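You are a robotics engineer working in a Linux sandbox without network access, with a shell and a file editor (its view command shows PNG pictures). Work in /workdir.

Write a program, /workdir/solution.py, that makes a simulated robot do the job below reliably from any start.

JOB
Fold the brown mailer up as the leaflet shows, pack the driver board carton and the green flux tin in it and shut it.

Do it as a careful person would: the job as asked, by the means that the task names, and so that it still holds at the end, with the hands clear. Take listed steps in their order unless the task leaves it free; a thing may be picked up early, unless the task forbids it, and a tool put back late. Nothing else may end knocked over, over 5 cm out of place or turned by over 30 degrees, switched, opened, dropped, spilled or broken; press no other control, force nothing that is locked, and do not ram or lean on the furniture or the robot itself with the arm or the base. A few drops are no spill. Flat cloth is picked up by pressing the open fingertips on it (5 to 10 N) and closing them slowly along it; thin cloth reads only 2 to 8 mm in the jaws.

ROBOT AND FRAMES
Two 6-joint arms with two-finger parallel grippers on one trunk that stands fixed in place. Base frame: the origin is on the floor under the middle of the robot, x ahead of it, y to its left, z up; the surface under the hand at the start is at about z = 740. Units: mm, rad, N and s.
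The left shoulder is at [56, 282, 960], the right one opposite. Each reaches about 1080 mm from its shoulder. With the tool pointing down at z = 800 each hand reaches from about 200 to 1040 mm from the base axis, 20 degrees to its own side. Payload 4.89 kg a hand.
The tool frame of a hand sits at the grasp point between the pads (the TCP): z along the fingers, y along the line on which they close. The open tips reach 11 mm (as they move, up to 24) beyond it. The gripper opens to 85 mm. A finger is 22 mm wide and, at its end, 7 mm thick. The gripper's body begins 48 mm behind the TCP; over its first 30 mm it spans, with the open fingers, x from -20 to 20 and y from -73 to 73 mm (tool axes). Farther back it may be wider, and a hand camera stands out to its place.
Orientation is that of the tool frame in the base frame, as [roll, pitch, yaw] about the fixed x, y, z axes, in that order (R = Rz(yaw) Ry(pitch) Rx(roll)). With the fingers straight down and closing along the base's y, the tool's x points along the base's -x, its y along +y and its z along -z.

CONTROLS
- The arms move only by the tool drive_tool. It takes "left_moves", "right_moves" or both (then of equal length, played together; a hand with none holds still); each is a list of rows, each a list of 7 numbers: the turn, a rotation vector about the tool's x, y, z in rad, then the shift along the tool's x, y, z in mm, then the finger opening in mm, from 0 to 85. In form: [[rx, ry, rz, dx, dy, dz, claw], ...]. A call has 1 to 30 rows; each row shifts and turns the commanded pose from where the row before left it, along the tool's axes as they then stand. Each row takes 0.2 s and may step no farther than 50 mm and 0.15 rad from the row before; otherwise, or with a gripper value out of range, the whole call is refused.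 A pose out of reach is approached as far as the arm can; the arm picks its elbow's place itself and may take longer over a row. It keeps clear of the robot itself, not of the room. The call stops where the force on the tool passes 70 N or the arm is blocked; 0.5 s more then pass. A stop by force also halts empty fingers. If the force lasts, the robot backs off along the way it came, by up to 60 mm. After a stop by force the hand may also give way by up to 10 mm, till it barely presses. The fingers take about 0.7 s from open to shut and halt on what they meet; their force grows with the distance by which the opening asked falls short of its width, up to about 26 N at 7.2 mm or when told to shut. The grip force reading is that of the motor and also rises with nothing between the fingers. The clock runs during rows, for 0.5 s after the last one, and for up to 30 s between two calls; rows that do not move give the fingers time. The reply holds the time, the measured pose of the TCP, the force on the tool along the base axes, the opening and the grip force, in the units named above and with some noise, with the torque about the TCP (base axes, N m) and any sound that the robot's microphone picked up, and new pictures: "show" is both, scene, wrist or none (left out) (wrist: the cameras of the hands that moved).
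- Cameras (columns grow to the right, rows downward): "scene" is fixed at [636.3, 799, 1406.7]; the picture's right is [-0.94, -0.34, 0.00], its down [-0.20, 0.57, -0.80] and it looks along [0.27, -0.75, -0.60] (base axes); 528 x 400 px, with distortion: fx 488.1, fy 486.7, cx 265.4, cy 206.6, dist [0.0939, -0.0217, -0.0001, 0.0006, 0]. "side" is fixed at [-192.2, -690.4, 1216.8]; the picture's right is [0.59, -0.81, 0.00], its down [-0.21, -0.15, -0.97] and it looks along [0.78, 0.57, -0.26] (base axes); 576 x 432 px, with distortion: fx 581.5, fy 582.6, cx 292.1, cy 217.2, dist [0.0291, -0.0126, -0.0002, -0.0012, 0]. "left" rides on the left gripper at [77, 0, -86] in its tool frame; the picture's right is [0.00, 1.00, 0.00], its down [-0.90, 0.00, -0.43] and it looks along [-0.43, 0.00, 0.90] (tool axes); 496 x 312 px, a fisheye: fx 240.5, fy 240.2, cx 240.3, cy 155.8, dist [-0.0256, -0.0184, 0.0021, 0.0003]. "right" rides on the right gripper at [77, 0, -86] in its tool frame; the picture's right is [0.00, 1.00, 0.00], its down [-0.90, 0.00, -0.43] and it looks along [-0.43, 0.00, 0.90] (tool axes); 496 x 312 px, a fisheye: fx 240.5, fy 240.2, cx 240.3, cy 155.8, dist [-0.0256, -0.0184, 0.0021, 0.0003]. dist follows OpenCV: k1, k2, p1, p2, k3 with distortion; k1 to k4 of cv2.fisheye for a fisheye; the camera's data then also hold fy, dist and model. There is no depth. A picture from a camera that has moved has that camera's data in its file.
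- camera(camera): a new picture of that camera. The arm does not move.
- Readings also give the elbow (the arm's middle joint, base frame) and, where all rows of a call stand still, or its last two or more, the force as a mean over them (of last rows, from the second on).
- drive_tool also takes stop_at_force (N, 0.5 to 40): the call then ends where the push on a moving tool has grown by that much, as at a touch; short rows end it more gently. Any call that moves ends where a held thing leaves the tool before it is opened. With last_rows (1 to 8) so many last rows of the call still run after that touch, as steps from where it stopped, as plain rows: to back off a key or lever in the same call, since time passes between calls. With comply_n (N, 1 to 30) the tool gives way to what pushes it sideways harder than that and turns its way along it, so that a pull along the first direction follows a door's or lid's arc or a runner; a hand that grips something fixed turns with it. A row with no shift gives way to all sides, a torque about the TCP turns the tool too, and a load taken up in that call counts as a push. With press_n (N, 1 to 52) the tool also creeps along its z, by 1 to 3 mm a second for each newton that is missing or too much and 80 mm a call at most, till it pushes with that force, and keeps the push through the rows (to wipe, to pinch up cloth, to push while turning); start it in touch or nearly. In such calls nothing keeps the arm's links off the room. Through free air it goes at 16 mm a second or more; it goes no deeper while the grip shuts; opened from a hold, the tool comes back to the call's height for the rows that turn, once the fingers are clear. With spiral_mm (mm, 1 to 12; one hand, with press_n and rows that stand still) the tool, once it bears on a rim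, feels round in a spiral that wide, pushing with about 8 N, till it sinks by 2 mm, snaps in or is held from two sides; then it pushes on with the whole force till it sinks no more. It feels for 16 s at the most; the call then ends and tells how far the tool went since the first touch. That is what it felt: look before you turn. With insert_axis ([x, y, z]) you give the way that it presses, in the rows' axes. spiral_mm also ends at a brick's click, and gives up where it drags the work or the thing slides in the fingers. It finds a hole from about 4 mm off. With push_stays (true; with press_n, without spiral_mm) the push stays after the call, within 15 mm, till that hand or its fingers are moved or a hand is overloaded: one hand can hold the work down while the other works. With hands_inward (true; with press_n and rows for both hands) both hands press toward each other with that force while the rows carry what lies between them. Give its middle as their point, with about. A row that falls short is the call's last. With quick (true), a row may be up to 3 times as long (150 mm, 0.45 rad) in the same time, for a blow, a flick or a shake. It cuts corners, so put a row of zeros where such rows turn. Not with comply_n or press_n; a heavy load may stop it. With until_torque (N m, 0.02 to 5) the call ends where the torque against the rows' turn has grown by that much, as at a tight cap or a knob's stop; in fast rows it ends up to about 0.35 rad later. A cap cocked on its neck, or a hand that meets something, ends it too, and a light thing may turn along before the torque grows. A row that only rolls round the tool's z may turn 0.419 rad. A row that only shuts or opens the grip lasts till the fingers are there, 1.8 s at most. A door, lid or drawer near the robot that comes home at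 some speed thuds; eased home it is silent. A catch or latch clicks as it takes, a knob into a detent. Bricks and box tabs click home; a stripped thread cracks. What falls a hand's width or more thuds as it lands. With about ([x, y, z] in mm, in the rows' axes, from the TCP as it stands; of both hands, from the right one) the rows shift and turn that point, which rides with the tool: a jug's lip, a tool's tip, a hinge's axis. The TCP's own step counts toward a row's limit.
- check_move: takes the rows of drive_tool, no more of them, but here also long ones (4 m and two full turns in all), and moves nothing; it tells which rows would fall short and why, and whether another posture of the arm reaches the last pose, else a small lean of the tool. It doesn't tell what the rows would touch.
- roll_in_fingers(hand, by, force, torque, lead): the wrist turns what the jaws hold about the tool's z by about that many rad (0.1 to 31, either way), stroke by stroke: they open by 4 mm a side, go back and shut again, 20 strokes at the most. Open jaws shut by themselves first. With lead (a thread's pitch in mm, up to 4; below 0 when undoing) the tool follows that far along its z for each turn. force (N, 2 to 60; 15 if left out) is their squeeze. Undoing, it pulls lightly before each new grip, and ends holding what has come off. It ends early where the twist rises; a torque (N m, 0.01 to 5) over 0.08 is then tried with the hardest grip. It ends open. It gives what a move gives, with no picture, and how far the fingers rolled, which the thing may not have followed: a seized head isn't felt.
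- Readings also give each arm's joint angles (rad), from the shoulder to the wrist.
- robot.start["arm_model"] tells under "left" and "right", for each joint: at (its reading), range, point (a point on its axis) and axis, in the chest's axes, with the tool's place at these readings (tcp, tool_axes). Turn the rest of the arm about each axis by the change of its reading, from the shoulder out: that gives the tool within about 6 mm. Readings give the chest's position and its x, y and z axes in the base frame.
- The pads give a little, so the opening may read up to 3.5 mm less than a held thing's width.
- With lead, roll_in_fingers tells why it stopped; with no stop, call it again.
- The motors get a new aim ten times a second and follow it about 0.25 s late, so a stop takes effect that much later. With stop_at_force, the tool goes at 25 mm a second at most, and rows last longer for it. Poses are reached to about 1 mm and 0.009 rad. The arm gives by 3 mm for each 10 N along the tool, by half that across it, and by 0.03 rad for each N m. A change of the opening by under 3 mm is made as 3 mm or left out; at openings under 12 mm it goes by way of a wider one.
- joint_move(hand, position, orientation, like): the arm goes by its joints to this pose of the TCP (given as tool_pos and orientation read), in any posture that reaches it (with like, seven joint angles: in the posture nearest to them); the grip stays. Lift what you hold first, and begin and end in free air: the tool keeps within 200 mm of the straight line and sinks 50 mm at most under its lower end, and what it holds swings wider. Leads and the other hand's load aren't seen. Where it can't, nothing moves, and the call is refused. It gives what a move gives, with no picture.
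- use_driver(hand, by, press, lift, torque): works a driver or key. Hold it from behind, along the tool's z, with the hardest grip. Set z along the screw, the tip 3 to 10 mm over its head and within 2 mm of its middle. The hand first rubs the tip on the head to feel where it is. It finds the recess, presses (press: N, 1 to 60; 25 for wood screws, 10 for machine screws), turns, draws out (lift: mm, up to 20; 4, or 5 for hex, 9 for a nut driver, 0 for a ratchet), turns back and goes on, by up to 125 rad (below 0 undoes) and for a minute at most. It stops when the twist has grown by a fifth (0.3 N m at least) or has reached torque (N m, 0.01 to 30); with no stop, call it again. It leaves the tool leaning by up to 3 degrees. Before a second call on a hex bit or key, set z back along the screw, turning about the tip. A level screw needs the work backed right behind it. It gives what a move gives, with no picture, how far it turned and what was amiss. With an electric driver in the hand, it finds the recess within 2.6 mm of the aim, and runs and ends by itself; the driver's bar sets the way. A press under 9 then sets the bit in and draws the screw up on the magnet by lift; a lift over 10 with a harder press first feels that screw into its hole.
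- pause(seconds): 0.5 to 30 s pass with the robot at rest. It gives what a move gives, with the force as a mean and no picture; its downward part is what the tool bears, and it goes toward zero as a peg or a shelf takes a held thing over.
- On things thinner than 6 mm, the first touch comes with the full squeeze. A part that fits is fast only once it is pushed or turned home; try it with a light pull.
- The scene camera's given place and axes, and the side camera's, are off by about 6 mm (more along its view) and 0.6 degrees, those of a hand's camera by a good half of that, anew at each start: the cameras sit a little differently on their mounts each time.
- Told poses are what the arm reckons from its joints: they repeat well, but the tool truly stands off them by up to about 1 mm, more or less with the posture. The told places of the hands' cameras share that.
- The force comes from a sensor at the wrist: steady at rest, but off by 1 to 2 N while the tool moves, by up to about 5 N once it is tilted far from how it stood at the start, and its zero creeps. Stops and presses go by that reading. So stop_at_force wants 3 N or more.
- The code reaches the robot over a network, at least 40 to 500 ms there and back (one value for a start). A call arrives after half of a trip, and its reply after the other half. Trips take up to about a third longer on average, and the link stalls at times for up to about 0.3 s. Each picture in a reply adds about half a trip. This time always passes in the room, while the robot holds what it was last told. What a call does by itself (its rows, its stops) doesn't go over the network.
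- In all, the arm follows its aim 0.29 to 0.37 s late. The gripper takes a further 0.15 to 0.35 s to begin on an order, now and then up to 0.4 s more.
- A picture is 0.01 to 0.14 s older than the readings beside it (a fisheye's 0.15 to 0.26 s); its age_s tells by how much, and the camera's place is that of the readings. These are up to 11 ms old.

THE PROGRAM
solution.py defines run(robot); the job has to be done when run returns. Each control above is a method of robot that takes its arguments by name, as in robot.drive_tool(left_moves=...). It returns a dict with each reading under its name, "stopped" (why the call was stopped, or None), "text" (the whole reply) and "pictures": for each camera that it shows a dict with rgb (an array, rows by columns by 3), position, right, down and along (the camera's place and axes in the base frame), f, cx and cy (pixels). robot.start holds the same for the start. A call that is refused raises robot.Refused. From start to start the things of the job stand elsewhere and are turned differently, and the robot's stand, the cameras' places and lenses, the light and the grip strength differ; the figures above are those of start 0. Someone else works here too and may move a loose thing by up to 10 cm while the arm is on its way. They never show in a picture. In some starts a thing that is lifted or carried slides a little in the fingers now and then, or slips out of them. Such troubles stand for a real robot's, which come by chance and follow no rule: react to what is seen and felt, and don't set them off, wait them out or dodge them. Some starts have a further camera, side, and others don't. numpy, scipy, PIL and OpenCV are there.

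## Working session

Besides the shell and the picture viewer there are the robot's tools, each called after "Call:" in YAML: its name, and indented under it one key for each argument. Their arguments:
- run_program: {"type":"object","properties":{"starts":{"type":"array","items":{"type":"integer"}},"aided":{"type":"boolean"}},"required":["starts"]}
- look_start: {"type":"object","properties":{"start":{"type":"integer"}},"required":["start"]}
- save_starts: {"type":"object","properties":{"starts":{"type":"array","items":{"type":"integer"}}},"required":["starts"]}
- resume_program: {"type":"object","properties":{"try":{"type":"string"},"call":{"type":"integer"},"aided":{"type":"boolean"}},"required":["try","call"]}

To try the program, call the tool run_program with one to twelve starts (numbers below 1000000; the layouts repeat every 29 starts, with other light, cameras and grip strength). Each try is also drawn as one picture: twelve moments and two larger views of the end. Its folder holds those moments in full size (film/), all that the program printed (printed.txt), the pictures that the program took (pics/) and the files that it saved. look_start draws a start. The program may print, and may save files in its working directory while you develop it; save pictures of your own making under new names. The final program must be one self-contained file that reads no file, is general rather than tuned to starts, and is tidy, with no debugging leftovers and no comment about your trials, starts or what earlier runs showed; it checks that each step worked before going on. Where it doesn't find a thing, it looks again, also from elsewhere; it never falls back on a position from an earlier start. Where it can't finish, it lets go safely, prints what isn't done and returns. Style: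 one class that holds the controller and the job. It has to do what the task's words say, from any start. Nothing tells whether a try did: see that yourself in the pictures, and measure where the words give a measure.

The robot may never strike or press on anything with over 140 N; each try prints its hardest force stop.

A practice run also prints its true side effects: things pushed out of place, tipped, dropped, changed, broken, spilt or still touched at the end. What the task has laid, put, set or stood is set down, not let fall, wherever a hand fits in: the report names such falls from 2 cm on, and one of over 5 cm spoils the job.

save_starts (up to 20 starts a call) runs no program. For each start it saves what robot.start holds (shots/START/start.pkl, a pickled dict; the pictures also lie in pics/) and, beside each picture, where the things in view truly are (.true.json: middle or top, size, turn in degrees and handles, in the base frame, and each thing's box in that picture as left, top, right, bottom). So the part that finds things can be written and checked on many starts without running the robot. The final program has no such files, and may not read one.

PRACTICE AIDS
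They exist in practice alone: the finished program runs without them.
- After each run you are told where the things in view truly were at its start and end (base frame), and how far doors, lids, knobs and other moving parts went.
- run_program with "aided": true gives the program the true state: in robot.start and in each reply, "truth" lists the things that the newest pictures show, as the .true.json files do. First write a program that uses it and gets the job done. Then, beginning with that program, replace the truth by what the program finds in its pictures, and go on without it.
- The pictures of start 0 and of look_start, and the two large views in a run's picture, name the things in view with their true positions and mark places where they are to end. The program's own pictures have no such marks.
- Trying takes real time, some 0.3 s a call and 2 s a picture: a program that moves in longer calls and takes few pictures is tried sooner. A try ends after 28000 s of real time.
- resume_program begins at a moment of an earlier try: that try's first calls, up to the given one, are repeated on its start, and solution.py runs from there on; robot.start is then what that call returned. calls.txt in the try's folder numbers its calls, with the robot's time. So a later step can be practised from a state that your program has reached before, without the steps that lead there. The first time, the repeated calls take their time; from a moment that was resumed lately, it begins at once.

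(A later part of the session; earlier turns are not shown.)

Call:
run_program:
  starts: [1,2,4,5,6,7,8,10,11,12]
  aided: true

```text
start 1: the program ran to its end; ended at 586 s after 239 calls; force stops 0; side effects: none; picture: runs/045_start1/film.png
truly, at the start (base frame, mm): brown mailer middle [710.0, 229.0, 741.0], turned -106.0 degrees; driver board carton middle [798.0, -104.0, 748.0], turned 108.0 degrees; brown mailer inside top [714.0, 228.0, 743.0], turned -106.0 degrees; green flux tin middle [921.0, 0.0, 748.0], turned 95.0 degrees; brown mailer left front ear middle [662.0, 363.0, 741.0], turned to -0.0 degrees (shut 90.0, open 0.0); brown mailer left outer wall middle [745.0, 347.0, 741.0], turned to -0.0 degrees (shut 90.0, open 0.0); brown mailer left wall top middle [754.0, 378.0, 741.0], turned to 0.0 degrees (shut 90.0, open 0.0); brown mailer left inner wall middle [763.0, 408.0, 741.0], turned to 0.0 degrees (shut 90.0, open 0.0); brown mailer right inner wall middle [657.0, 50.0, 741.0], turned to 0.0 degrees (shut 90.0, open 0.0); brown mailer front wall middle [628.0, 253.0, 741.0], turned to 0.0 degrees (shut 90.0, open 0.0); brown mailer left back ear middle [823.0, 316.0, 741.0], turned to 0.0 degrees (shut 90.0, open 0.0); brown mailer right wall top middle [666.0, 81.0, 741.0], turned to 0.0 degrees (shut 90.0, open 0.0); duster middle [699.0, -276.0, 757.0], its own corners [[765.0, -186.0, 741.0], [799.0, -281.0, 746.0], [630.0, -288.0, 749.0], [645.0, -199.0, 741.0]], 25% lying open; brown mailer back wall middle [792.0, 205.0, 741.0], turned to -0.0 degrees (shut 90.0, open 0.0); brown mailer right outer wall middle [675.0, 112.0, 741.0], turned to -0.0 degrees (shut 90.0, open 0.0); brown mailer right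 front ear middle [597.0, 143.0, 741.0], turned to -0.0 degrees (shut 90.0, open 0.0)
truly, at the end (base frame, mm): brown mailer middle [684.0, 186.0, 741.0], turned -90.0 degrees; driver board carton middle [680.0, 223.0, 751.0], turned 0.0 degrees; brown mailer inside top [688.0, 186.0, 743.0], turned -90.0 degrees; green flux tin middle [683.0, 149.0, 751.0], turned 27.0 degrees; brown mailer left wall top middle [683.0, 276.0, 799.0], turned to 91.8 degrees (shut 90.0, open 0.0); brown mailer right wall top middle [684.0, 95.0, 799.0], turned to 90.9 degrees (shut 90.0, open 0.0); brown mailer right front ear middle [652.0, 95.0, 770.0], turned to 89.5 degrees (shut 90.0, open 0.0); brown mailer left front ear middle [651.0, 276.0, 770.0], turned to 89.5 degrees (shut 90.0, open 0.0); brown mailer left outer wall middle [683.0, 279.0, 771.0], turned to 89.5 degrees (shut 90.0, open 0.0); brown mailer right outer wall middle [684.0, 92.0, 771.0], turned to 89.5 degrees (shut 90.0, open 0.0); brown mailer left lid wing middle [683.0, 266.0, 777.0], turned to 93.9 degrees (shut 90.0, open 0.0); brown mailer right lid wing middle [684.0, 106.0, 777.0], turned to 95.6 degrees (shut 90.0, open 0.0); brown mailer right inner wall middle [684.0, 99.0, 771.0], turned to 88.4 degrees (shut 90.0, open 0.0); brown mailer left inner wall middle [683.0, 272.0, 771.0], turned to 87.5 degrees (shut 90.0, open 0.0); brown mailer left back ear middle [714.0, 276.0, 769.0], turned to 89.5 degrees (shut 90.0, open 0.0); brown mailer right back ear middle [715.0, 96.0, 769.0], turned to 89.5 degrees (shut 90.0, open 0.0)
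truly, parts that move: brown mailer left front ear turns from 90 (shut) to 0 (open) degrees: -0 at the start, -39.8 to 155 on the way, 89.5 at the end; brown mailer left outer wall turns from 90 (shut) to 0 (open) degrees: -0 at the start, -0 to 90.3 on the way, 89.5 at the end; brown mailer left wall top turns from 90 (shut) to 0 (open) degrees: 0 at the start, 0 to 99.1 on the way, 91.8 at the end; brown mailer left inner wall turns from 90 (shut) to 0 (open) degrees: 0 at the start, 0 to 109.1 on the way, 87.5 at the end; brown mailer right inner wall turns from 90 (shut) to 0 (open) degrees: 0 at the start, 0 to 110.4 on the way, 88.4 at the end; brown mailer front wall turns from 90 (shut) to 0 (open) degrees: 0 at the start, -2.4 to 149.9 on the way, 89.1 at the end; brown mailer left back ear turns from 90 (shut) to 0 (open) degrees: 0 at the start, -32.5 to 153.3 on the way, 89.5 at the end; brown mailer right wall top turns from 90 (shut) to 0 (open) degrees: 0 at the start, -1.4 to 93.8 on the way, 90.9 at the end
The mailer is folded, packed and shut.

start 2: the program ran to its end; ended at 653 s after 235 calls; force stops 0; side effects: none; picture: runs/045_start2/film.png
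truly, at the start (base frame, mm): brown mailer middle [771.0, 81.0, 741.0], turned -117.0 degrees; driver board carton middle [798.0, -213.0, 748.0], turned 175.0 degrees; brown mailer inside top [774.0, 79.0, 743.0], turned -117.0 degrees; green flux tin middle [919.0, -271.0, 748.0], turned -114.0 degrees; duster middle [750.0, -376.0, 757.0], its own corners [[815.0, -286.0, 741.0], [850.0, -381.0, 746.0], [680.0, -388.0, 749.0], [695.0, -299.0, 741.0]], 25% lying open; brown mailer left front ear middle [748.0, 222.0, 741.0], turned to -0.0 degrees (shut 90.0, open 0.0); green wax stick middle [940.0, -340.0, 775.0], turned -90.0 degrees; brown mailer front wall middle [695.0, 120.0, 741.0], turned to 0.0 degrees (shut 90.0, open 0.0); blue polishing block middle [940.0, -410.0, 766.0], turned -90.0 degrees; brown mailer right inner wall middle [686.0, -85.0, 741.0], turned to 0.0 degrees (shut 90.0, open 0.0); brown mailer left outer wall middle [827.0, 190.0, 741.0], turned to -0.0 degrees (shut 90.0, open 0.0); brown mailer right wall top middle [700.0, -57.0, 741.0], turned to 0.0 degrees (shut 90.0, open 0.0); brown mailer left wall top middle [841.0, 219.0, 741.0], turned to 0.0 degrees (shut 90.0, open 0.0); brown mailer right front ear middle [643.0, 17.0, 741.0], turned to -0.0 degrees (shut 90.0, open 0.0); dusting brush middle [1000.0, -300.0, 776.0], turned -90.0 degrees; brown mailer left inner wall middle [856.0, 247.0, 741.0], turned to 0.0 degrees (shut 90.0, open 0.0)
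truly, at the end (base frame, mm): brown mailer middle [735.0, 187.0, 741.0], turned -90.0 degrees; driver board carton middle [732.0, 226.0, 751.0], turned 180.0 degrees; brown mailer inside top [739.0, 187.0, 743.0], turned -90.0 degrees; green flux tin middle [731.0, 153.0, 751.0], turned -83.0 degrees; brown mailer right wall top middle [735.0, 96.0, 800.0], turned to 90.3 degrees (shut 90.0, open 0.0); brown mailer left wall top middle [735.0, 277.0, 799.0], turned to 91.9 degrees (shut 90.0, open 0.0); brown mailer right front ear middle [703.0, 97.0, 770.0], turned to 89.5 degrees (shut 90.0, open 0.0); brown mailer left front ear middle [703.0, 277.0, 770.0], turned to 89.5 degrees (shut 90.0, open 0.0); brown mailer right outer wall middle [735.0, 93.0, 771.0], turned to 89.5 degrees (shut 90.0, open 0.0); brown mailer left outer wall middle [735.0, 280.0, 771.0], turned to 89.5 degrees (shut 90.0, open 0.0); brown mailer right inner wall middle [735.0, 100.0, 771.0], turned to 89.0 degrees (shut 90.0, open 0.0); brown mailer right lid wing middle [735.0, 108.0, 776.0], turned to 98.7 degrees (shut 90.0, open 0.0); brown mailer left lid wing middle [735.0, 266.0, 776.0], turned to 96.2 degrees (shut 90.0, open 0.0); brown mailer left inner wall middle [735.0, 273.0, 771.0], turned to 87.4 degrees (shut 90.0, open 0.0); brown mailer right back ear middle [766.0, 97.0, 769.0], turned to 89.5 degrees (shut 90.0, open 0.0); brown mailer left back ear middle [766.0, 277.0, 769.0], turned to 89.5 degrees (shut 90.0, open 0.0)
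truly, parts that move: brown mailer left front ear turns from 90 (shut) to 0 (open) degrees: -0 at the start, -40.5 to 155.3 on the way, 89.5 at the end; brown mailer front wall turns from 90 (shut) to 0 (open) degrees: 0 at the start, -2.4 to 150 on the way, 89.1 at the end; brown mailer right inner wall turns from 90 (shut) to 0 (open) degrees: 0 at the start, 0 to 109.7 on the way, 89 at the end; brown mailer left outer wall turns from 90 (shut) to 0 (open) degrees: -0 at the start, -0 to 90.3 on the way, 89.5 at the end; brown mailer right wall top turns from 90 (shut) to 0 (open) degrees: 0 at the start, -1.3 to 93.5 on the way, 90.3 at the end; brown mailer left wall top turns from 90 (shut) to 0 (open) degrees: 0 at the start, 0 to 99.2 on the way, 91.9 at the end; brown mailer right front ear turns from 90 (shut) to 0 (open) degrees: -0 at the start, -40.5 to 154.4 on the way, 89.5 at the end; brown mailer left inner wall turns from 90 (shut) to 0 (open) degrees: 0 at the start, 0 to 108.1 on the way, 87.4 at the end
The mailer is folded, packed and shut.

start 4: the program ran to its end; ended at 658 s after 247 calls; force stops 0; side effects: none; picture: runs/045_start4/film.png
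truly, at the start (base frame, mm): brown mailer middle [805.0, 206.0, 741.0], turned -146.0 degrees; driver board carton middle [703.0, -70.0, 748.0], turned 106.0 degrees; brown mailer inside top [807.0, 203.0, 743.0], turned -146.0 degrees; green flux tin middle [880.0, -169.0, 748.0], turned 62.0 degrees; duster middle [699.0, -276.0, 757.0], its own corners [[765.0, -186.0, 741.0], [799.0, -281.0, 746.0], [630.0, -288.0, 749.0], [645.0, -199.0, 741.0]], 25% lying open; brown mailer right front ear middle [662.0, 211.0, 741.0], turned to -0.0 degrees (shut 90.0, open 0.0); brown mailer front wall middle [757.0, 277.0, 741.0], turned to 0.0 degrees (shut 90.0, open 0.0); green wax stick middle [890.0, -240.0, 775.0], turned -90.0 degrees; brown mailer right lid wing middle [815.0, 7.0, 741.0], turned to 0.0 degrees (shut 90.0, open 0.0); brown mailer right inner wall middle [650.0, 101.0, 741.0], turned to 0.0 degrees (shut 90.0, open 0.0); brown mailer right outer wall middle [703.0, 137.0, 741.0], turned to -0.0 degrees (shut 90.0, open 0.0); brown mailer right back ear middle [757.0, 72.0, 741.0], turned to 0.0 degrees (shut 90.0, open 0.0); brown mailer right wall top middle [677.0, 119.0, 741.0], turned to 0.0 degrees (shut 90.0, open 0.0); blue polishing block middle [890.0, -310.0, 766.0], turned -90.0 degrees; brown mailer left front ear middle [852.0, 340.0, 741.0], turned to -0.0 degrees (shut 90.0, open 0.0); dusting brush middle [950.0, -200.0, 776.0], turned -90.0 degrees
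truly, at the end (base frame, mm): brown mailer middle [684.0, 183.0, 741.0], turned -90.0 degrees; driver board carton middle [682.0, 219.0, 751.0], turned 0.0 degrees; brown mailer inside top [688.0, 183.0, 743.0], turned -90.0 degrees; green flux tin middle [685.0, 147.0, 751.0], turned 95.0 degrees; brown mailer left wall top middle [684.0, 273.0, 800.0], turned to 88.6 degrees (shut 90.0, open 0.0); brown mailer right wall top middle [685.0, 93.0, 799.0], turned to 91.0 degrees (shut 90.0, open 0.0); brown mailer left front ear middle [652.0, 273.0, 770.0], turned to 89.5 degrees (shut 90.0, open 0.0); brown mailer right front ear middle [653.0, 93.0, 770.0], turned to 89.5 degrees (shut 90.0, open 0.0); brown mailer left outer wall middle [684.0, 276.0, 771.0], turned to 89.5 degrees (shut 90.0, open 0.0); brown mailer right outer wall middle [685.0, 89.0, 771.0], turned to 89.5 degrees (shut 90.0, open 0.0); brown mailer left lid wing middle [684.0, 262.0, 776.0], turned to 96.4 degrees (shut 90.0, open 0.0); brown mailer left inner wall middle [684.0, 269.0, 771.0], turned to 90.7 degrees (shut 90.0, open 0.0); brown mailer right inner wall middle [685.0, 96.0, 771.0], turned to 88.3 degrees (shut 90.0, open 0.0); brown mailer right lid wing middle [685.0, 104.0, 776.0], turned to 98.0 degrees (shut 90.0, open 0.0); brown mailer left back ear middle [715.0, 273.0, 769.0], turned to 89.5 degrees (shut 90.0, open 0.0); brown mailer right back ear middle [716.0, 93.0, 769.0], turned to 89.5 degrees (shut 90.0, open 0.0)
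truly, parts that move: brown mailer right front ear turns from 90 (shut) to 0 (open) degrees: -0 at the start, -45.9 to 152.4 on the way, 89.5 at the end; brown mailer front wall turns from 90 (shut) to 0 (open) degrees: 0 at the start, -2.4 to 151.4 on the way, 89.1 at the end; brown mailer right lid wing turns from 90 (shut) to 0 (open) degrees: 0 at the start, 0 to 170.1 on the way, 98 at the end; brown mailer right inner wall turns from 90 (shut) to 0 (open) degrees: 0 at the start, 0 to 109.4 on the way, 88.3 at the end; brown mailer right outer wall turns from 90 (shut) to 0 (open) degrees: -0 at the start, -0.1 to 90.4 on the way, 89.5 at the end; brown mailer right back ear turns from 90 (shut) to 0 (open) degrees: 0 at the start, -32.3 to 149.8 on the way, 89.5 at the end; brown mailer right wall top turns from 90 (shut) to 0 (open) degrees: 0 at the start, -1.3 to 93.9 on the way, 91 at the end; brown mailer left front ear turns from 90 (shut) to 0 (open) degrees: -0 at the start, -45.9 to 153.8 on the way, 89.5 at the end
The mailer is folded, packed and shut.

start 5: the program ran to its end; ended at 480 s after 193 calls; force stops 0; side effects: none; picture: runs/045_start5/film.png
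truly, at the start (base frame, mm): brown mailer middle [707.0, 183.0, 741.0], turned -65.0 degrees; driver board carton middle [731.0, -139.0, 748.0], turned 86.0 degrees; brown mailer inside top [710.0, 184.0, 743.0], turned -65.0 degrees; green flux tin middle [947.0, -32.0, 748.0], turned 142.0 degrees; brown mailer left front ear middle [582.0, 252.0, 741.0], turned to -0.0 degrees (shut 90.0, open 0.0); brown mailer left inner wall middle [629.0, 352.0, 741.0], turned to 0.0 degrees (shut 90.0, open 0.0); brown mailer left wall top middle [642.0, 323.0, 741.0], turned to 0.0 degrees (shut 90.0, open 0.0); brown mailer left outer wall middle [656.0, 294.0, 741.0], turned to -0.0 degrees (shut 90.0, open 0.0); duster middle [699.0, -276.0, 757.0], its own corners [[765.0, -186.0, 741.0], [799.0, -281.0, 746.0], [630.0, -288.0, 749.0], [645.0, -199.0, 741.0]], 25% lying open; brown mailer front wall middle [629.0, 147.0, 741.0], turned to 0.0 degrees (shut 90.0, open 0.0); brown mailer left back ear middle [735.0, 322.0, 741.0], turned to 0.0 degrees (shut 90.0, open 0.0); brown mailer right front ear middle [678.0, 43.0, 741.0], turned to -0.0 degrees (shut 90.0, open 0.0); brown mailer back wall middle [784.0, 218.0, 741.0], turned to -0.0 degrees (shut 90.0, open 0.0); brown mailer left lid wing middle [818.0, 347.0, 741.0], turned to 0.0 degrees (shut 90.0, open 0.0); brown mailer right inner wall middle [784.0, 13.0, 741.0], turned to 0.0 degrees (shut 90.0, open 0.0); brown mailer right wall top middle [771.0, 42.0, 741.0], turned to 0.0 degrees (shut 90.0, open 0.0)
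truly, at the end (base frame, mm): brown mailer middle [613.0, 191.0, 741.0], turned -92.0 degrees; driver board carton middle [731.0, -139.0, 748.0], turned 86.0 degrees; brown mailer inside top [617.0, 191.0, 743.0], turned -92.0 degrees; green flux tin middle [947.0, -32.0, 748.0], turned 142.0 degrees; brown mailer right inner wall middle [609.0, 37.0, 790.0], turned to 51.4 degrees (shut 90.0, open 0.0); brown mailer left front ear middle [549.0, 308.0, 767.0], turned to -13.1 degrees (shut 90.0, open 0.0); brown mailer left lid wing middle [689.0, 292.0, 854.0], turned to 0.0 degrees (shut 90.0, open 0.0); brown mailer right lid wing middle [682.0, 86.0, 854.0], turned to -0.0 degrees (shut 90.0, open 0.0); brown mailer right wall top middle [609.0, 39.0, 759.0], turned to 23.8 degrees (shut 90.0, open 0.0); brown mailer right front ear middle [573.0, 99.0, 774.0], turned to 81.5 degrees (shut 90.0, open 0.0); brown mailer left inner wall middle [619.0, 378.0, 742.0], turned to -0.0 degrees (shut 90.0, open 0.0); brown mailer left wall top middle [618.0, 346.0, 742.0], turned to 0.2 degrees (shut 90.0, open 0.0); brown mailer right outer wall middle [610.0, 70.0, 749.0], turned to 15.3 degrees (shut 90.0, open 0.0); brown mailer left outer wall middle [617.0, 314.0, 742.0], turned to 0.3 degrees (shut 90.0, open 0.0); brown mailer right back ear middle [646.0, 97.0, 772.0], turned to 81.5 degrees (shut 90.0, open 0.0); brown mailer left back ear middle [682.0, 304.0, 768.0], turned to -11.3 degrees (shut 90.0, open 0.0)
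truly, parts that move: brown mailer left front ear turns from 90 (shut) to 0 (open) degrees: -0 at the start, -33.7 to -0 on the way, -13.1 at the end; brown mailer left inner wall turns from 90 (shut) to 0 (open) degrees: 0 at the start, 0 to 0 on the way, -0 at the end; brown mailer left wall top turns from 90 (shut) to 0 (open) degrees: 0 at the start, 0 to 0.3 on the way, 0.2 at the end; brown mailer left outer wall turns from 90 (shut) to 0 (open) degrees: -0 at the start, -0 to 0.3 on the way, 0.3 at the end; brown mailer front wall turns from 90 (shut) to 0 (open) degrees: 0 at the start, -2.3 to 148.4 on the way, 78.5 at the end; brown mailer left back ear turns from 90 (shut) to 0 (open) degrees: 0 at the start, -30.2 to 0.1 on the way, -11.3 at the end; brown mailer right front ear turns from 90 (shut) to 0 (open) degrees: -0 at the start, -33.7 to 152.7 on the way, 81.5 at the end; brown mailer back wall turns from 90 (shut) to 0 (open) degrees: -0 at the start, -0.8 to 149.5 on the way, 81.8 at the end
Stopped, as the tabs of the right wall did not click home. Not done: fold the right wall, fold the left ears, fold the left wall, fold the tuck flap, fold the left wing, fold the right wing, push the box onto the table, pack the driver board carton, pack the green flux tin, shut the lid.

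start 6: the program ran to its end; ended at 477 s after 194 calls; force stops 0; side effects: none; picture: runs/045_start6/film.png
truly, at the start (base frame, mm): brown mailer middle [730.0, 256.0, 741.0], turned -108.0 degrees; driver board carton middle [731.0, -113.0, 748.0], turned 2.0 degrees; brown mailer inside top [734.0, 255.0, 743.0], turned -108.0 degrees; green flux tin middle [879.0, -75.0, 748.0], turned 126.0 degrees; duster middle [699.0, -276.0, 757.0], its own corners [[765.0, -186.0, 741.0], [799.0, -281.0, 746.0], [630.0, -288.0, 749.0], [645.0, -199.0, 741.0]], 25% lying open; brown mailer left front ear middle [686.0, 392.0, 741.0], turned to -0.0 degrees (shut 90.0, open 0.0); brown mailer left inner wall middle [788.0, 434.0, 741.0], turned to 0.0 degrees (shut 90.0, open 0.0); brown mailer left wall top middle [778.0, 403.0, 741.0], turned to 0.0 degrees (shut 90.0, open 0.0); brown mailer left outer wall middle [768.0, 373.0, 741.0], turned to -0.0 degrees (shut 90.0, open 0.0); brown mailer right inner wall middle [672.0, 79.0, 741.0], turned to 0.0 degrees (shut 90.0, open 0.0); brown mailer front wall middle [649.0, 283.0, 741.0], turned to 0.0 degrees (shut 90.0, open 0.0); brown mailer right wall top middle [681.0, 109.0, 741.0], turned to 0.0 degrees (shut 90.0, open 0.0); brown mailer left back ear middle [846.0, 339.0, 741.0], turned to 0.0 degrees (shut 90.0, open 0.0); brown mailer right outer wall middle [692.0, 140.0, 741.0], turned to -0.0 degrees (shut 90.0, open 0.0); brown mailer right front ear middle [614.0, 174.0, 741.0], turned to -0.0 degrees (shut 90.0, open 0.0); brown mailer back wall middle [811.0, 230.0, 741.0], turned to -0.0 degrees (shut 90.0, open 0.0)
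truly, at the end (base frame, mm): brown mailer middle [611.0, 191.0, 741.0], turned -94.0 degrees; driver board carton middle [731.0, -113.0, 748.0], turned 2.0 degrees; brown mailer inside top [615.0, 191.0, 743.0], turned -94.0 degrees; green flux tin middle [879.0, -75.0, 748.0], turned 126.0 degrees; brown mailer right inner wall middle [601.0, 29.0, 787.0], turned to 44.5 degrees (shut 90.0, open 0.0); brown mailer left front ear middle [548.0, 309.0, 767.0], turned to -14.8 degrees (shut 90.0, open 0.0); brown mailer right lid wing middle [677.0, 84.0, 854.0], turned to 0.0 degrees (shut 90.0, open 0.0); brown mailer left lid wing middle [689.0, 290.0, 854.0], turned to 0.0 degrees (shut 90.0, open 0.0); brown mailer right front ear middle [565.0, 102.0, 775.0], turned to 84.6 degrees (shut 90.0, open 0.0); brown mailer right wall top middle [601.0, 39.0, 758.0], turned to 17.3 degrees (shut 90.0, open 0.0); brown mailer left inner wall middle [622.0, 377.0, 742.0], turned to -0.0 degrees (shut 90.0, open 0.0); brown mailer left wall top middle [620.0, 346.0, 742.0], turned to 0.0 degrees (shut 90.0, open 0.0); brown mailer right outer wall middle [603.0, 70.0, 749.0], turned to 14.4 degrees (shut 90.0, open 0.0); brown mailer left outer wall middle [618.0, 313.0, 742.0], turned to 0.2 degrees (shut 90.0, open 0.0); brown mailer right back ear middle [641.0, 95.0, 772.0], turned to 81.4 degrees (shut 90.0, open 0.0); brown mailer left back ear middle [683.0, 301.0, 768.0], turned to -12.4 degrees (shut 90.0, open 0.0)
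truly, parts that move: brown mailer left front ear turns from 90 (shut) to 0 (open) degrees: -0 at the start, -37.1 to 0.1 on the way, -14.8 at the end; brown mailer left inner wall turns from 90 (shut) to 0 (open) degrees: 0 at the start, 0 to 0 on the way, -0 at the end; brown mailer left wall top turns from 90 (shut) to 0 (open) degrees: 0 at the start, 0 to 0.1 on the way, 0 at the end; brown mailer left outer wall turns from 90 (shut) to 0 (open) degrees: -0 at the start, -0 to 0.3 on the way, 0.2 at the end; brown mailer right inner wall turns from 90 (shut) to 0 (open) degrees: 0 at the start, 0 to 111 on the way, 44.5 at the end; brown mailer front wall turns from 90 (shut) to 0 (open) degrees: 0 at the start, -2.4 to 149.2 on the way, 75.1 at the end; brown mailer right wall top turns from 90 (shut) to 0 (open) degrees: 0 at the start, -1.4 to 74.4 on the way, 17.3 at the end; brown mailer left back ear turns from 90 (shut) to 0 (open) degrees: 0 at the start, -32 to 0 on the way, -12.4 at the end
Stopped, as the tabs of the right wall did not click home. Not done: fold the right wall, fold the left ears, fold the left wall, fold the tuck flap, fold the left wing, fold the right wing, push the box onto the table, pack the driver board carton, pack the green flux tin, shut the lid.

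start 7: the program ran to its end; ended at 651 s after 265 calls; force stops 0; side effects: none; picture: runs/045_start7/film.png
truly, at the start (base frame, mm): brown mailer middle [797.0, 158.0, 741.0], turned -55.0 degrees; driver board carton middle [670.0, -90.0, 748.0], turned -116.0 degrees; brown mailer inside top [800.0, 160.0, 743.0], turned -55.0 degrees; green flux tin middle [819.0, -199.0, 748.0], turned -2.0 degrees; brown mailer left inner wall middle [689.0, 310.0, 741.0], turned to 0.0 degrees (shut 90.0, open 0.0); brown mailer left wall top middle [708.0, 284.0, 741.0], turned to 0.0 degrees (shut 90.0, open 0.0); brown mailer left outer wall middle [726.0, 258.0, 741.0], turned to -0.0 degrees (shut 90.0, open 0.0); brown mailer left back ear middle [800.0, 300.0, 741.0], turned to 0.0 degrees (shut 90.0, open 0.0); brown mailer left front ear middle [662.0, 203.0, 741.0], turned to -0.0 degrees (shut 90.0, open 0.0); duster middle [699.0, -376.0, 757.0], its own corners [[765.0, -286.0, 741.0], [799.0, -381.0, 746.0], [630.0, -388.0, 749.0], [645.0, -299.0, 741.0]], 25% lying open; brown mailer left lid wing middle [877.0, 340.0, 741.0], turned to 0.0 degrees (shut 90.0, open 0.0); green wax stick middle [890.0, -340.0, 775.0], turned -90.0 degrees; brown mailer back wall middle [867.0, 207.0, 741.0], turned to -0.0 degrees (shut 90.0, open 0.0); brown mailer right front ear middle [795.0, 15.0, 741.0], turned to -0.0 degrees (shut 90.0, open 0.0); brown mailer front wall middle [727.0, 109.0, 741.0], turned to 0.0 degrees (shut 90.0, open 0.0); dusting brush middle [950.0, -300.0, 776.0], turned -90.0 degrees
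truly, at the end (base frame, mm): brown mailer middle [705.0, 186.0, 741.0], turned -99.0 degrees; driver board carton middle [710.0, 224.0, 751.0], turned 170.0 degrees; brown mailer inside top [709.0, 186.0, 743.0], turned -99.0 degrees; green flux tin middle [702.0, 153.0, 751.0], turned -25.0 degrees; brown mailer right wall top middle [690.0, 97.0, 800.0], turned to 86.0 degrees (shut 90.0, open 0.0); brown mailer left wall top middle [719.0, 275.0, 799.0], turned to 92.1 degrees (shut 90.0, open 0.0); brown mailer left front ear middle [688.0, 280.0, 769.0], turned to 89.5 degrees (shut 90.0, open 0.0); brown mailer right front ear middle [659.0, 102.0, 769.0], turned to 89.5 degrees (shut 90.0, open 0.0); brown mailer right outer wall middle [690.0, 94.0, 771.0], turned to 89.5 degrees (shut 90.0, open 0.0); brown mailer left outer wall middle [720.0, 278.0, 771.0], turned to 89.5 degrees (shut 90.0, open 0.0); brown mailer right inner wall middle [691.0, 101.0, 771.0], turned to 93.3 degrees (shut 90.0, open 0.0); brown mailer left lid wing middle [718.0, 265.0, 776.0], turned to 95.3 degrees (shut 90.0, open 0.0); brown mailer right lid wing middle [693.0, 108.0, 777.0], turned to 97.4 degrees (shut 90.0, open 0.0); brown mailer left inner wall middle [718.0, 271.0, 771.0], turned to 87.2 degrees (shut 90.0, open 0.0); brown mailer right back ear middle [721.0, 92.0, 769.0], turned to 89.5 degrees (shut 90.0, open 0.0); brown mailer left back ear middle [750.0, 270.0, 769.0], turned to 89.5 degrees (shut 90.0, open 0.0)
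truly, parts that move: brown mailer left inner wall turns from 90 (shut) to 0 (open) degrees: 0 at the start, 0 to 109.1 on the way, 87.2 at the end; brown mailer left wall top turns from 90 (shut) to 0 (open) degrees: 0 at the start, 0 to 99.1 on the way, 92.1 at the end; brown mailer left outer wall turns from 90 (shut) to 0 (open) degrees: -0 at the start, -0 to 90.3 on the way, 89.5 at the end; brown mailer left back ear turns from 90 (shut) to 0 (open) degrees: 0 at the start, -31.3 to 151.5 on the way, 89.5 at the end; brown mailer left front ear turns from 90 (shut) to 0 (open) degrees: -0 at the start, -43.3 to 157.5 on the way, 89.5 at the end; brown mailer left lid wing turns from 90 (shut) to 0 (open) degrees: 0 at the start, 0 to 166.6 on the way, 95.3 at the end; brown mailer back wall turns from 90 (shut) to 0 (open) degrees: -0 at the start, -0.8 to 149.8 on the way, 90.4 at the end; brown mailer right front ear turns from 90 (shut) to 0 (open) degrees: -0 at the start, -43.3 to 152.2 on the way, 89.5 at the end
The mailer is folded, packed and shut.

start 8: the program ran to its end; ended at 670 s after 265 calls; force stops 0; side effects: none; picture: runs/045_start8/film.png
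truly, at the start (base frame, mm): brown mailer middle [770.0, 260.0, 741.0], turned -118.0 degrees; driver board carton middle [930.0, -110.0, 748.0], turned -118.0 degrees; brown mailer inside top [773.0, 258.0, 743.0], turned -118.0 degrees; green flux tin middle [720.0, -13.0, 748.0], turned -56.0 degrees; brown mailer left front ear middle [750.0, 401.0, 741.0], turned to -0.0 degrees (shut 90.0, open 0.0); brown mailer front wall middle [695.0, 300.0, 741.0], turned to 0.0 degrees (shut 90.0, open 0.0); brown mailer left outer wall middle [827.0, 368.0, 741.0], turned to -0.0 degrees (shut 90.0, open 0.0); brown mailer left wall top middle [843.0, 396.0, 741.0], turned to 0.0 degrees (shut 90.0, open 0.0); brown mailer left inner wall middle [858.0, 424.0, 741.0], turned to 0.0 degrees (shut 90.0, open 0.0); brown mailer right front ear middle [641.0, 198.0, 741.0], turned to -0.0 degrees (shut 90.0, open 0.0); brown mailer left back ear middle [898.0, 321.0, 741.0], turned to 0.0 degrees (shut 90.0, open 0.0); duster middle [699.0, -276.0, 757.0], its own corners [[765.0, -186.0, 741.0], [799.0, -281.0, 746.0], [630.0, -288.0, 749.0], [645.0, -199.0, 741.0]], 25% lying open; brown mailer right outer wall middle [712.0, 152.0, 741.0], turned to -0.0 degrees (shut 90.0, open 0.0); brown mailer back wall middle [845.0, 219.0, 741.0], turned to -0.0 degrees (shut 90.0, open 0.0); brown mailer right wall top middle [697.0, 123.0, 741.0], turned to 0.0 degrees (shut 90.0, open 0.0); brown mailer right back ear middle [790.0, 119.0, 741.0], turned to 0.0 degrees (shut 90.0, open 0.0)
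truly, at the end (base frame, mm): brown mailer middle [706.0, 184.0, 741.0], turned -99.0 degrees; driver board carton middle [710.0, 221.0, 751.0], turned 171.0 degrees; brown mailer inside top [710.0, 183.0, 743.0], turned -99.0 degrees; green flux tin middle [699.0, 150.0, 751.0], turned -88.0 degrees; brown mailer left wall top middle [720.0, 273.0, 799.0], turned to 91.9 degrees (shut 90.0, open 0.0); brown mailer right wall top middle [692.0, 95.0, 800.0], turned to 86.2 degrees (shut 90.0, open 0.0); brown mailer left front ear middle [689.0, 278.0, 769.0], turned to 89.5 degrees (shut 90.0, open 0.0); brown mailer right front ear middle [661.0, 100.0, 769.0], turned to 89.5 degrees (shut 90.0, open 0.0); brown mailer left outer wall middle [720.0, 276.0, 771.0], turned to 89.5 degrees (shut 90.0, open 0.0); brown mailer right outer wall middle [692.0, 91.0, 771.0], turned to 89.5 degrees (shut 90.0, open 0.0); brown mailer left lid wing middle [719.0, 263.0, 776.0], turned to 95.1 degrees (shut 90.0, open 0.0); brown mailer left inner wall middle [719.0, 269.0, 771.0], turned to 87.4 degrees (shut 90.0, open 0.0); brown mailer right inner wall middle [693.0, 98.0, 771.0], turned to 93.1 degrees (shut 90.0, open 0.0); brown mailer right lid wing middle [694.0, 105.0, 776.0], turned to 95.9 degrees (shut 90.0, open 0.0); brown mailer right back ear middle [723.0, 90.0, 769.0], turned to 89.5 degrees (shut 90.0, open 0.0); brown mailer left back ear middle [751.0, 268.0, 769.0], turned to 89.5 degrees (shut 90.0, open 0.0)
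truly, parts that move: brown mailer left front ear turns from 90 (shut) to 0 (open) degrees: -0 at the start, -36.3 to 155.8 on the way, 89.5 at the end; brown mailer front wall turns from 90 (shut) to 0 (open) degrees: 0 at the start, -2.5 to 149.1 on the way, 89.7 at the end; brown mailer left outer wall turns from 90 (shut) to 0 (open) degrees: -0 at the start, -0 to 90.3 on the way, 89.5 at the end; brown mailer left wall top turns from 90 (shut) to 0 (open) degrees: 0 at the start, 0 to 99 on the way, 91.9 at the end; brown mailer left inner wall turns from 90 (shut) to 0 (open) degrees: 0 at the start, 0 to 109 on the way, 87.4 at the end; brown mailer right front ear turns from 90 (shut) to 0 (open) degrees: -0 at the start, -36.3 to 152.4 on the way, 89.5 at the end; brown mailer left back ear turns from 90 (shut) to 0 (open) degrees: 0 at the start, -32.3 to 154 on the way, 89.5 at the end; brown mailer right outer wall turns from 90 (shut) to 0 (open) degrees: -0 at the start, -0.1 to 90.4 on the way, 89.5 at the end
The mailer is folded, packed and shut.

start 10: the program ran to its end; ended at 727 s after 265 calls; force stops 0; side effects: none; picture: runs/045_start10/film.png
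truly, at the start (base frame, mm): brown mailer middle [851.0, 157.0, 741.0], turned 74.0 degrees; driver board carton middle [685.0, -52.0, 748.0], turned 135.0 degrees; brown mailer inside top [848.0, 158.0, 743.0], turned 74.0 degrees; green flux tin middle [949.0, -81.0, 748.0], turned -13.0 degrees; brown mailer tuck flap middle [611.0, 224.0, 741.0], turned to -0.0 degrees (shut 90.0, open 0.0); brown mailer lid middle [688.0, 202.0, 741.0], turned to -0.0 degrees (shut 90.0, open 0.0); duster middle [699.0, -326.0, 757.0], its own corners [[765.0, -236.0, 741.0], [799.0, -331.0, 746.0], [630.0, -338.0, 749.0], [645.0, -249.0, 741.0]], 25% lying open; brown mailer left lid wing middle [660.0, 103.0, 741.0], turned to 0.0 degrees (shut 90.0, open 0.0); brown mailer right lid wing middle [715.0, 302.0, 741.0], turned to 0.0 degrees (shut 90.0, open 0.0); brown mailer back wall middle [769.0, 180.0, 741.0], turned to -0.0 degrees (shut 90.0, open 0.0); brown mailer left inner wall middle [801.0, -23.0, 741.0], turned to 0.0 degrees (shut 90.0, open 0.0); brown mailer left back ear middle [740.0, 69.0, 741.0], turned to 0.0 degrees (shut 90.0, open 0.0); brown mailer left wall top middle [810.0, 8.0, 741.0], turned to 0.0 degrees (shut 90.0, open 0.0)
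truly, at the end (base frame, mm): brown mailer middle [688.0, 187.0, 741.0], turned -90.0 degrees; driver board carton middle [683.0, 224.0, 751.0], turned -179.0 degrees; brown mailer inside top [692.0, 187.0, 743.0], turned -90.0 degrees; green flux tin middle [688.0, 151.0, 751.0], turned -28.0 degrees; brown mailer right wall top middle [688.0, 97.0, 800.0], turned to 90.4 degrees (shut 90.0, open 0.0); brown mailer left wall top middle [687.0, 277.0, 799.0], turned to 92.0 degrees (shut 90.0, open 0.0); brown mailer right front ear middle [656.0, 97.0, 770.0], turned to 89.5 degrees (shut 90.0, open 0.0); brown mailer left front ear middle [655.0, 277.0, 770.0], turned to 89.5 degrees (shut 90.0, open 0.0); brown mailer right outer wall middle [688.0, 93.0, 771.0], turned to 89.5 degrees (shut 90.0, open 0.0); brown mailer left outer wall middle [687.0, 281.0, 771.0], turned to 89.5 degrees (shut 90.0, open 0.0); brown mailer left lid wing middle [687.0, 267.0, 777.0], turned to 95.5 degrees (shut 90.0, open 0.0); brown mailer right lid wing middle [688.0, 108.0, 777.0], turned to 98.8 degrees (shut 90.0, open 0.0); brown mailer right inner wall middle [688.0, 101.0, 771.0], turned to 88.9 degrees (shut 90.0, open 0.0); brown mailer left inner wall middle [687.0, 273.0, 771.0], turned to 87.3 degrees (shut 90.0, open 0.0); brown mailer right back ear middle [719.0, 97.0, 769.0], turned to 89.5 degrees (shut 90.0, open 0.0); brown mailer left back ear middle [718.0, 277.0, 769.0], turned to 89.5 degrees (shut 90.0, open 0.0)
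truly, parts that move: brown mailer tuck flap turns from 90 (shut) to 0 (open) degrees: -0 at the start, -0.1 to 105.5 on the way, 89 at the end; brown mailer lid turns from 90 (shut) to 0 (open) degrees: -0 at the start, -7.4 to 90.6 on the way, 90.6 at the end; brown mailer left lid wing turns from 90 (shut) to 0 (open) degrees: 0 at the start, 0 to 165.5 on the way, 95.5 at the end; brown mailer right lid wing turns from 90 (shut) to 0 (open) degrees: 0 at the start, 0 to 171.1 on the way, 98.8 at the end; brown mailer back wall turns from 90 (shut) to 0 (open) degrees: -0 at the start, -0.7 to 149.5 on the way, 91.2 at the end; brown mailer left inner wall turns from 90 (shut) to 0 (open) degrees: 0 at the start, 0 to 108 on the way, 87.3 at the end; brown mailer left back ear turns from 90 (shut) to 0 (open) degrees: 0 at the start, -30.3 to 155.2 on the way, 89.5 at the end; brown mailer left wall top turns from 90 (shut) to 0 (open) degrees: 0 at the start, 0 to 99 on the way, 92 at the end
The mailer is folded, packed and shut.

start 11: the program ran to its end; ended at 630 s after 235 calls; force stops 0; side effects: none; picture: runs/045_start11/film.png
truly, at the start (base frame, mm): brown mailer middle [724.0, 96.0, 741.0], turned -82.0 degrees; driver board carton middle [709.0, -199.0, 748.0], turned 130.0 degrees; brown mailer inside top [728.0, 97.0, 743.0], turned -82.0 degrees; green flux tin middle [955.0, -103.0, 748.0], turned 124.0 degrees; brown mailer left wall top middle [701.0, 250.0, 741.0], turned to 0.0 degrees (shut 90.0, open 0.0); brown mailer left inner wall middle [697.0, 281.0, 741.0], turned to 0.0 degrees (shut 90.0, open 0.0); brown mailer left outer wall middle [706.0, 218.0, 741.0], turned to -0.0 degrees (shut 90.0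, open 0.0); brown mailer left front ear middle [624.0, 198.0, 741.0], turned to -0.0 degrees (shut 90.0, open 0.0); duster middle [749.0, -376.0, 757.0], its own corners [[815.0, -286.0, 741.0], [849.0, -381.0, 746.0], [680.0, -388.0, 749.0], [695.0, -299.0, 741.0]], 25% lying open; brown mailer right inner wall middle [751.0, -88.0, 741.0], turned to 0.0 degrees (shut 90.0, open 0.0); brown mailer left back ear middle [790.0, 222.0, 741.0], turned to 0.0 degrees (shut 90.0, open 0.0); brown mailer right wall top middle [747.0, -57.0, 741.0], turned to 0.0 degrees (shut 90.0, open 0.0); brown mailer right front ear middle [658.0, -29.0, 741.0], turned to -0.0 degrees (shut 90.0, open 0.0); brown mailer front wall middle [640.0, 84.0, 741.0], turned to -0.0 degrees (shut 90.0, open 0.0); brown mailer right outer wall middle [742.0, -25.0, 741.0], turned to -0.0 degrees (shut 90.0, open 0.0); brown mailer back wall middle [809.0, 109.0, 741.0], turned to -0.0 degrees (shut 90.0, open 0.0)
truly, at the end (base frame, mm): brown mailer middle [753.0, 187.0, 741.0], turned -97.0 degrees; driver board carton middle [753.0, 224.0, 751.0], turned 174.0 degrees; brown mailer inside top [757.0, 187.0, 743.0], turned -97.0 degrees; green flux tin middle [747.0, 153.0, 751.0], turned 102.0 degrees; brown mailer left wall top middle [764.0, 277.0, 799.0], turned to 92.1 degrees (shut 90.0, open 0.0); brown mailer right wall top middle [743.0, 98.0, 800.0], turned to 87.0 degrees (shut 90.0, open 0.0); brown mailer left front ear middle [732.0, 280.0, 769.0], turned to 89.5 degrees (shut 90.0, open 0.0); brown mailer right front ear middle [711.0, 101.0, 769.0], turned to 89.5 degrees (shut 90.0, open 0.0); brown mailer left outer wall middle [764.0, 280.0, 771.0], turned to 89.5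 degrees (shut 90.0, open 0.0); brown mailer right outer wall middle [743.0, 94.0, 771.0], turned to 89.5 degrees (shut 90.0, open 0.0); brown mailer left lid wing middle [763.0, 266.0, 776.0], turned to 96.1 degrees (shut 90.0, open 0.0); brown mailer left inner wall middle [763.0, 273.0, 771.0], turned to 87.2 degrees (shut 90.0, open 0.0); brown mailer right inner wall middle [743.0, 101.0, 771.0], turned to 92.3 degrees (shut 90.0, open 0.0); brown mailer right lid wing middle [745.0, 109.0, 776.0], turned to 99.1 degrees (shut 90.0, open 0.0); brown mailer right back ear middle [774.0, 94.0, 769.0], turned to 89.5 degrees (shut 90.0, open 0.0); brown mailer left back ear middle [795.0, 273.0, 769.0], turned to 89.5 degrees (shut 90.0, open 0.0)
truly, parts that move: brown mailer left wall top turns from 90 (shut) to 0 (open) degrees: 0 at the start, 0 to 99.1 on the way, 92.1 at the end; brown mailer left inner wall turns from 90 (shut) to 0 (open) degrees: 0 at the start, 0 to 108.9 on the way, 87.2 at the end; brown mailer left outer wall turns from 90 (shut) to 0 (open) degrees: -0 at the start, -0 to 90.3 on the way, 89.5 at the end; brown mailer left front ear turns from 90 (shut) to 0 (open) degrees: -0 at the start, -43.2 to 156.7 on the way, 89.5 at the end; brown mailer right inner wall turns from 90 (shut) to 0 (open) degrees: 0 at the start, 0 to 109.9 on the way, 92.3 at the end; brown mailer left back ear turns from 90 (shut) to 0 (open) degrees: 0 at the start, -31.1 to 155 on the way, 89.5 at the end; brown mailer right wall top turns from 90 (shut) to 0 (open) degrees: 0 at the start, -1.3 to 90 on the way, 87 at the end; brown mailer right front ear turns from 90 (shut) to 0 (open) degrees: -0 at the start, -43.2 to 152.1 on the way, 89.5 at the end
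The mailer is folded, packed and shut.

start 12: the program ran to its end; ended at 514 s after 223 calls; force stops 0; side effects: none; picture: runs/045_start12/film.png
truly, at the start (base frame, mm): brown mailer middle [777.0, 140.0, 741.0], turned -97.0 degrees; driver board carton middle [794.0, -138.0, 748.0], turned -176.0 degrees; brown mailer inside top [781.0, 140.0, 743.0], turned -97.0 degrees; green flux tin middle [654.0, -84.0, 748.0], turned 106.0 degrees; brown mailer left front ear middle [706.0, 264.0, 741.0], turned to -0.0 degrees (shut 90.0, open 0.0); brown mailer left inner wall middle [798.0, 326.0, 741.0], turned to 0.0 degrees (shut 90.0, open 0.0); brown mailer left wall top middle [794.0, 294.0, 741.0], turned to 0.0 degrees (shut 90.0, open 0.0); brown mailer left outer wall middle [791.0, 262.0, 741.0], turned to -0.0 degrees (shut 90.0, open 0.0); brown mailer front wall middle [692.0, 150.0, 741.0], turned to 0.0 degrees (shut 90.0, open 0.0); duster middle [749.0, -326.0, 757.0], its own corners [[815.0, -236.0, 741.0], [849.0, -331.0, 746.0], [680.0, -338.0, 749.0], [695.0, -249.0, 741.0]], 25% lying open; brown mailer left back ear middle [873.0, 245.0, 741.0], turned to 0.0 degrees (shut 90.0, open 0.0); brown mailer right inner wall middle [755.0, -45.0, 741.0], turned to 0.0 degrees (shut 90.0, open 0.0); brown mailer right wall top middle [759.0, -13.0, 741.0], turned to 0.0 degrees (shut 90.0, open 0.0); brown mailer right front ear middle [680.0, 36.0, 741.0], turned to -0.0 degrees (shut 90.0, open 0.0); brown mailer back wall middle [862.0, 131.0, 741.0], turned to -0.0 degrees (shut 90.0, open 0.0); brown mailer right outer wall middle [763.0, 19.0, 741.0], turned to -0.0 degrees (shut 90.0, open 0.0)
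truly, at the end (base frame, mm): brown mailer middle [664.0, 189.0, 741.0], turned -92.0 degrees; driver board carton middle [867.0, -130.0, 748.0], turned -160.0 degrees; brown mailer inside top [668.0, 189.0, 743.0], turned -92.0 degrees; green flux tin middle [768.0, -170.0, 748.0], turned 96.0 degrees; brown mailer right inner wall middle [657.0, 25.0, 786.0], turned to 40.2 degrees (shut 90.0, open 0.0); brown mailer left front ear middle [599.0, 306.0, 767.0], turned to -14.3 degrees (shut 90.0, open 0.0); brown mailer right lid wing middle [731.0, 83.0, 854.0], turned to 0.1 degrees (shut 90.0, open 0.0); brown mailer left lid wing middle [740.0, 289.0, 854.0], turned to 0.1 degrees (shut 90.0, open 0.0); brown mailer right front ear middle [620.0, 98.0, 775.0], turned to 83.8 degrees (shut 90.0, open 0.0); brown mailer right wall top middle [657.0, 37.0, 758.0], turned to 17.2 degrees (shut 90.0, open 0.0); brown mailer left inner wall middle [672.0, 376.0, 742.0], turned to 0.0 degrees (shut 90.0, open 0.0); brown mailer left wall top middle [670.0, 344.0, 742.0], turned to 0.0 degrees (shut 90.0, open 0.0); brown mailer right outer wall middle [659.0, 68.0, 749.0], turned to 14.1 degrees (shut 90.0, open 0.0); brown mailer right back ear middle [696.0, 95.0, 772.0], turned to 82.6 degrees (shut 90.0, open 0.0); brown mailer left outer wall middle [669.0, 312.0, 742.0], turned to 0.2 degrees (shut 90.0, open 0.0); brown mailer left back ear middle [734.0, 301.0, 768.0], turned to -10.8 degrees (shut 90.0, open 0.0)
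truly, parts that move: brown mailer left front ear turns from 90 (shut) to 0 (open) degrees: -0 at the start, -36.6 to -0 on the way, -14.3 at the end; brown mailer left inner wall turns from 90 (shut) to 0 (open) degrees: 0 at the start, 0 to 0 on the way, 0 at the end; brown mailer left wall top turns from 90 (shut) to 0 (open) degrees: 0 at the start, 0 to 0.1 on the way, 0 at the end; brown mailer left outer wall turns from 90 (shut) to 0 (open) degrees: -0 at the start, -0 to 0.3 on the way, 0.2 at the end; brown mailer front wall turns from 90 (shut) to 0 (open) degrees: 0 at the start, -2.3 to 149.1 on the way, 74.7 at the end; brown mailer left back ear turns from 90 (shut) to 0 (open) degrees: 0 at the start, -29.7 to 0 on the way, -10.8 at the end; brown mailer right inner wall turns from 90 (shut) to 0 (open) degrees: 0 at the start, 0 to 111 on the way, 40.2 at the end; brown mailer right wall top turns from 90 (shut) to 0 (open) degrees: 0 at the start, -1.3 to 71.4 on the way, 17.2 at the end
Stopped, as the tabs of the right wall did not click home. Not done: fold the right wall, fold the left ears, fold the left wall, fold the tuck flap, fold the left wing, fold the right wing, push the box onto the table, pack the driver board carton, pack the green flux tin, shut the lid.
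```

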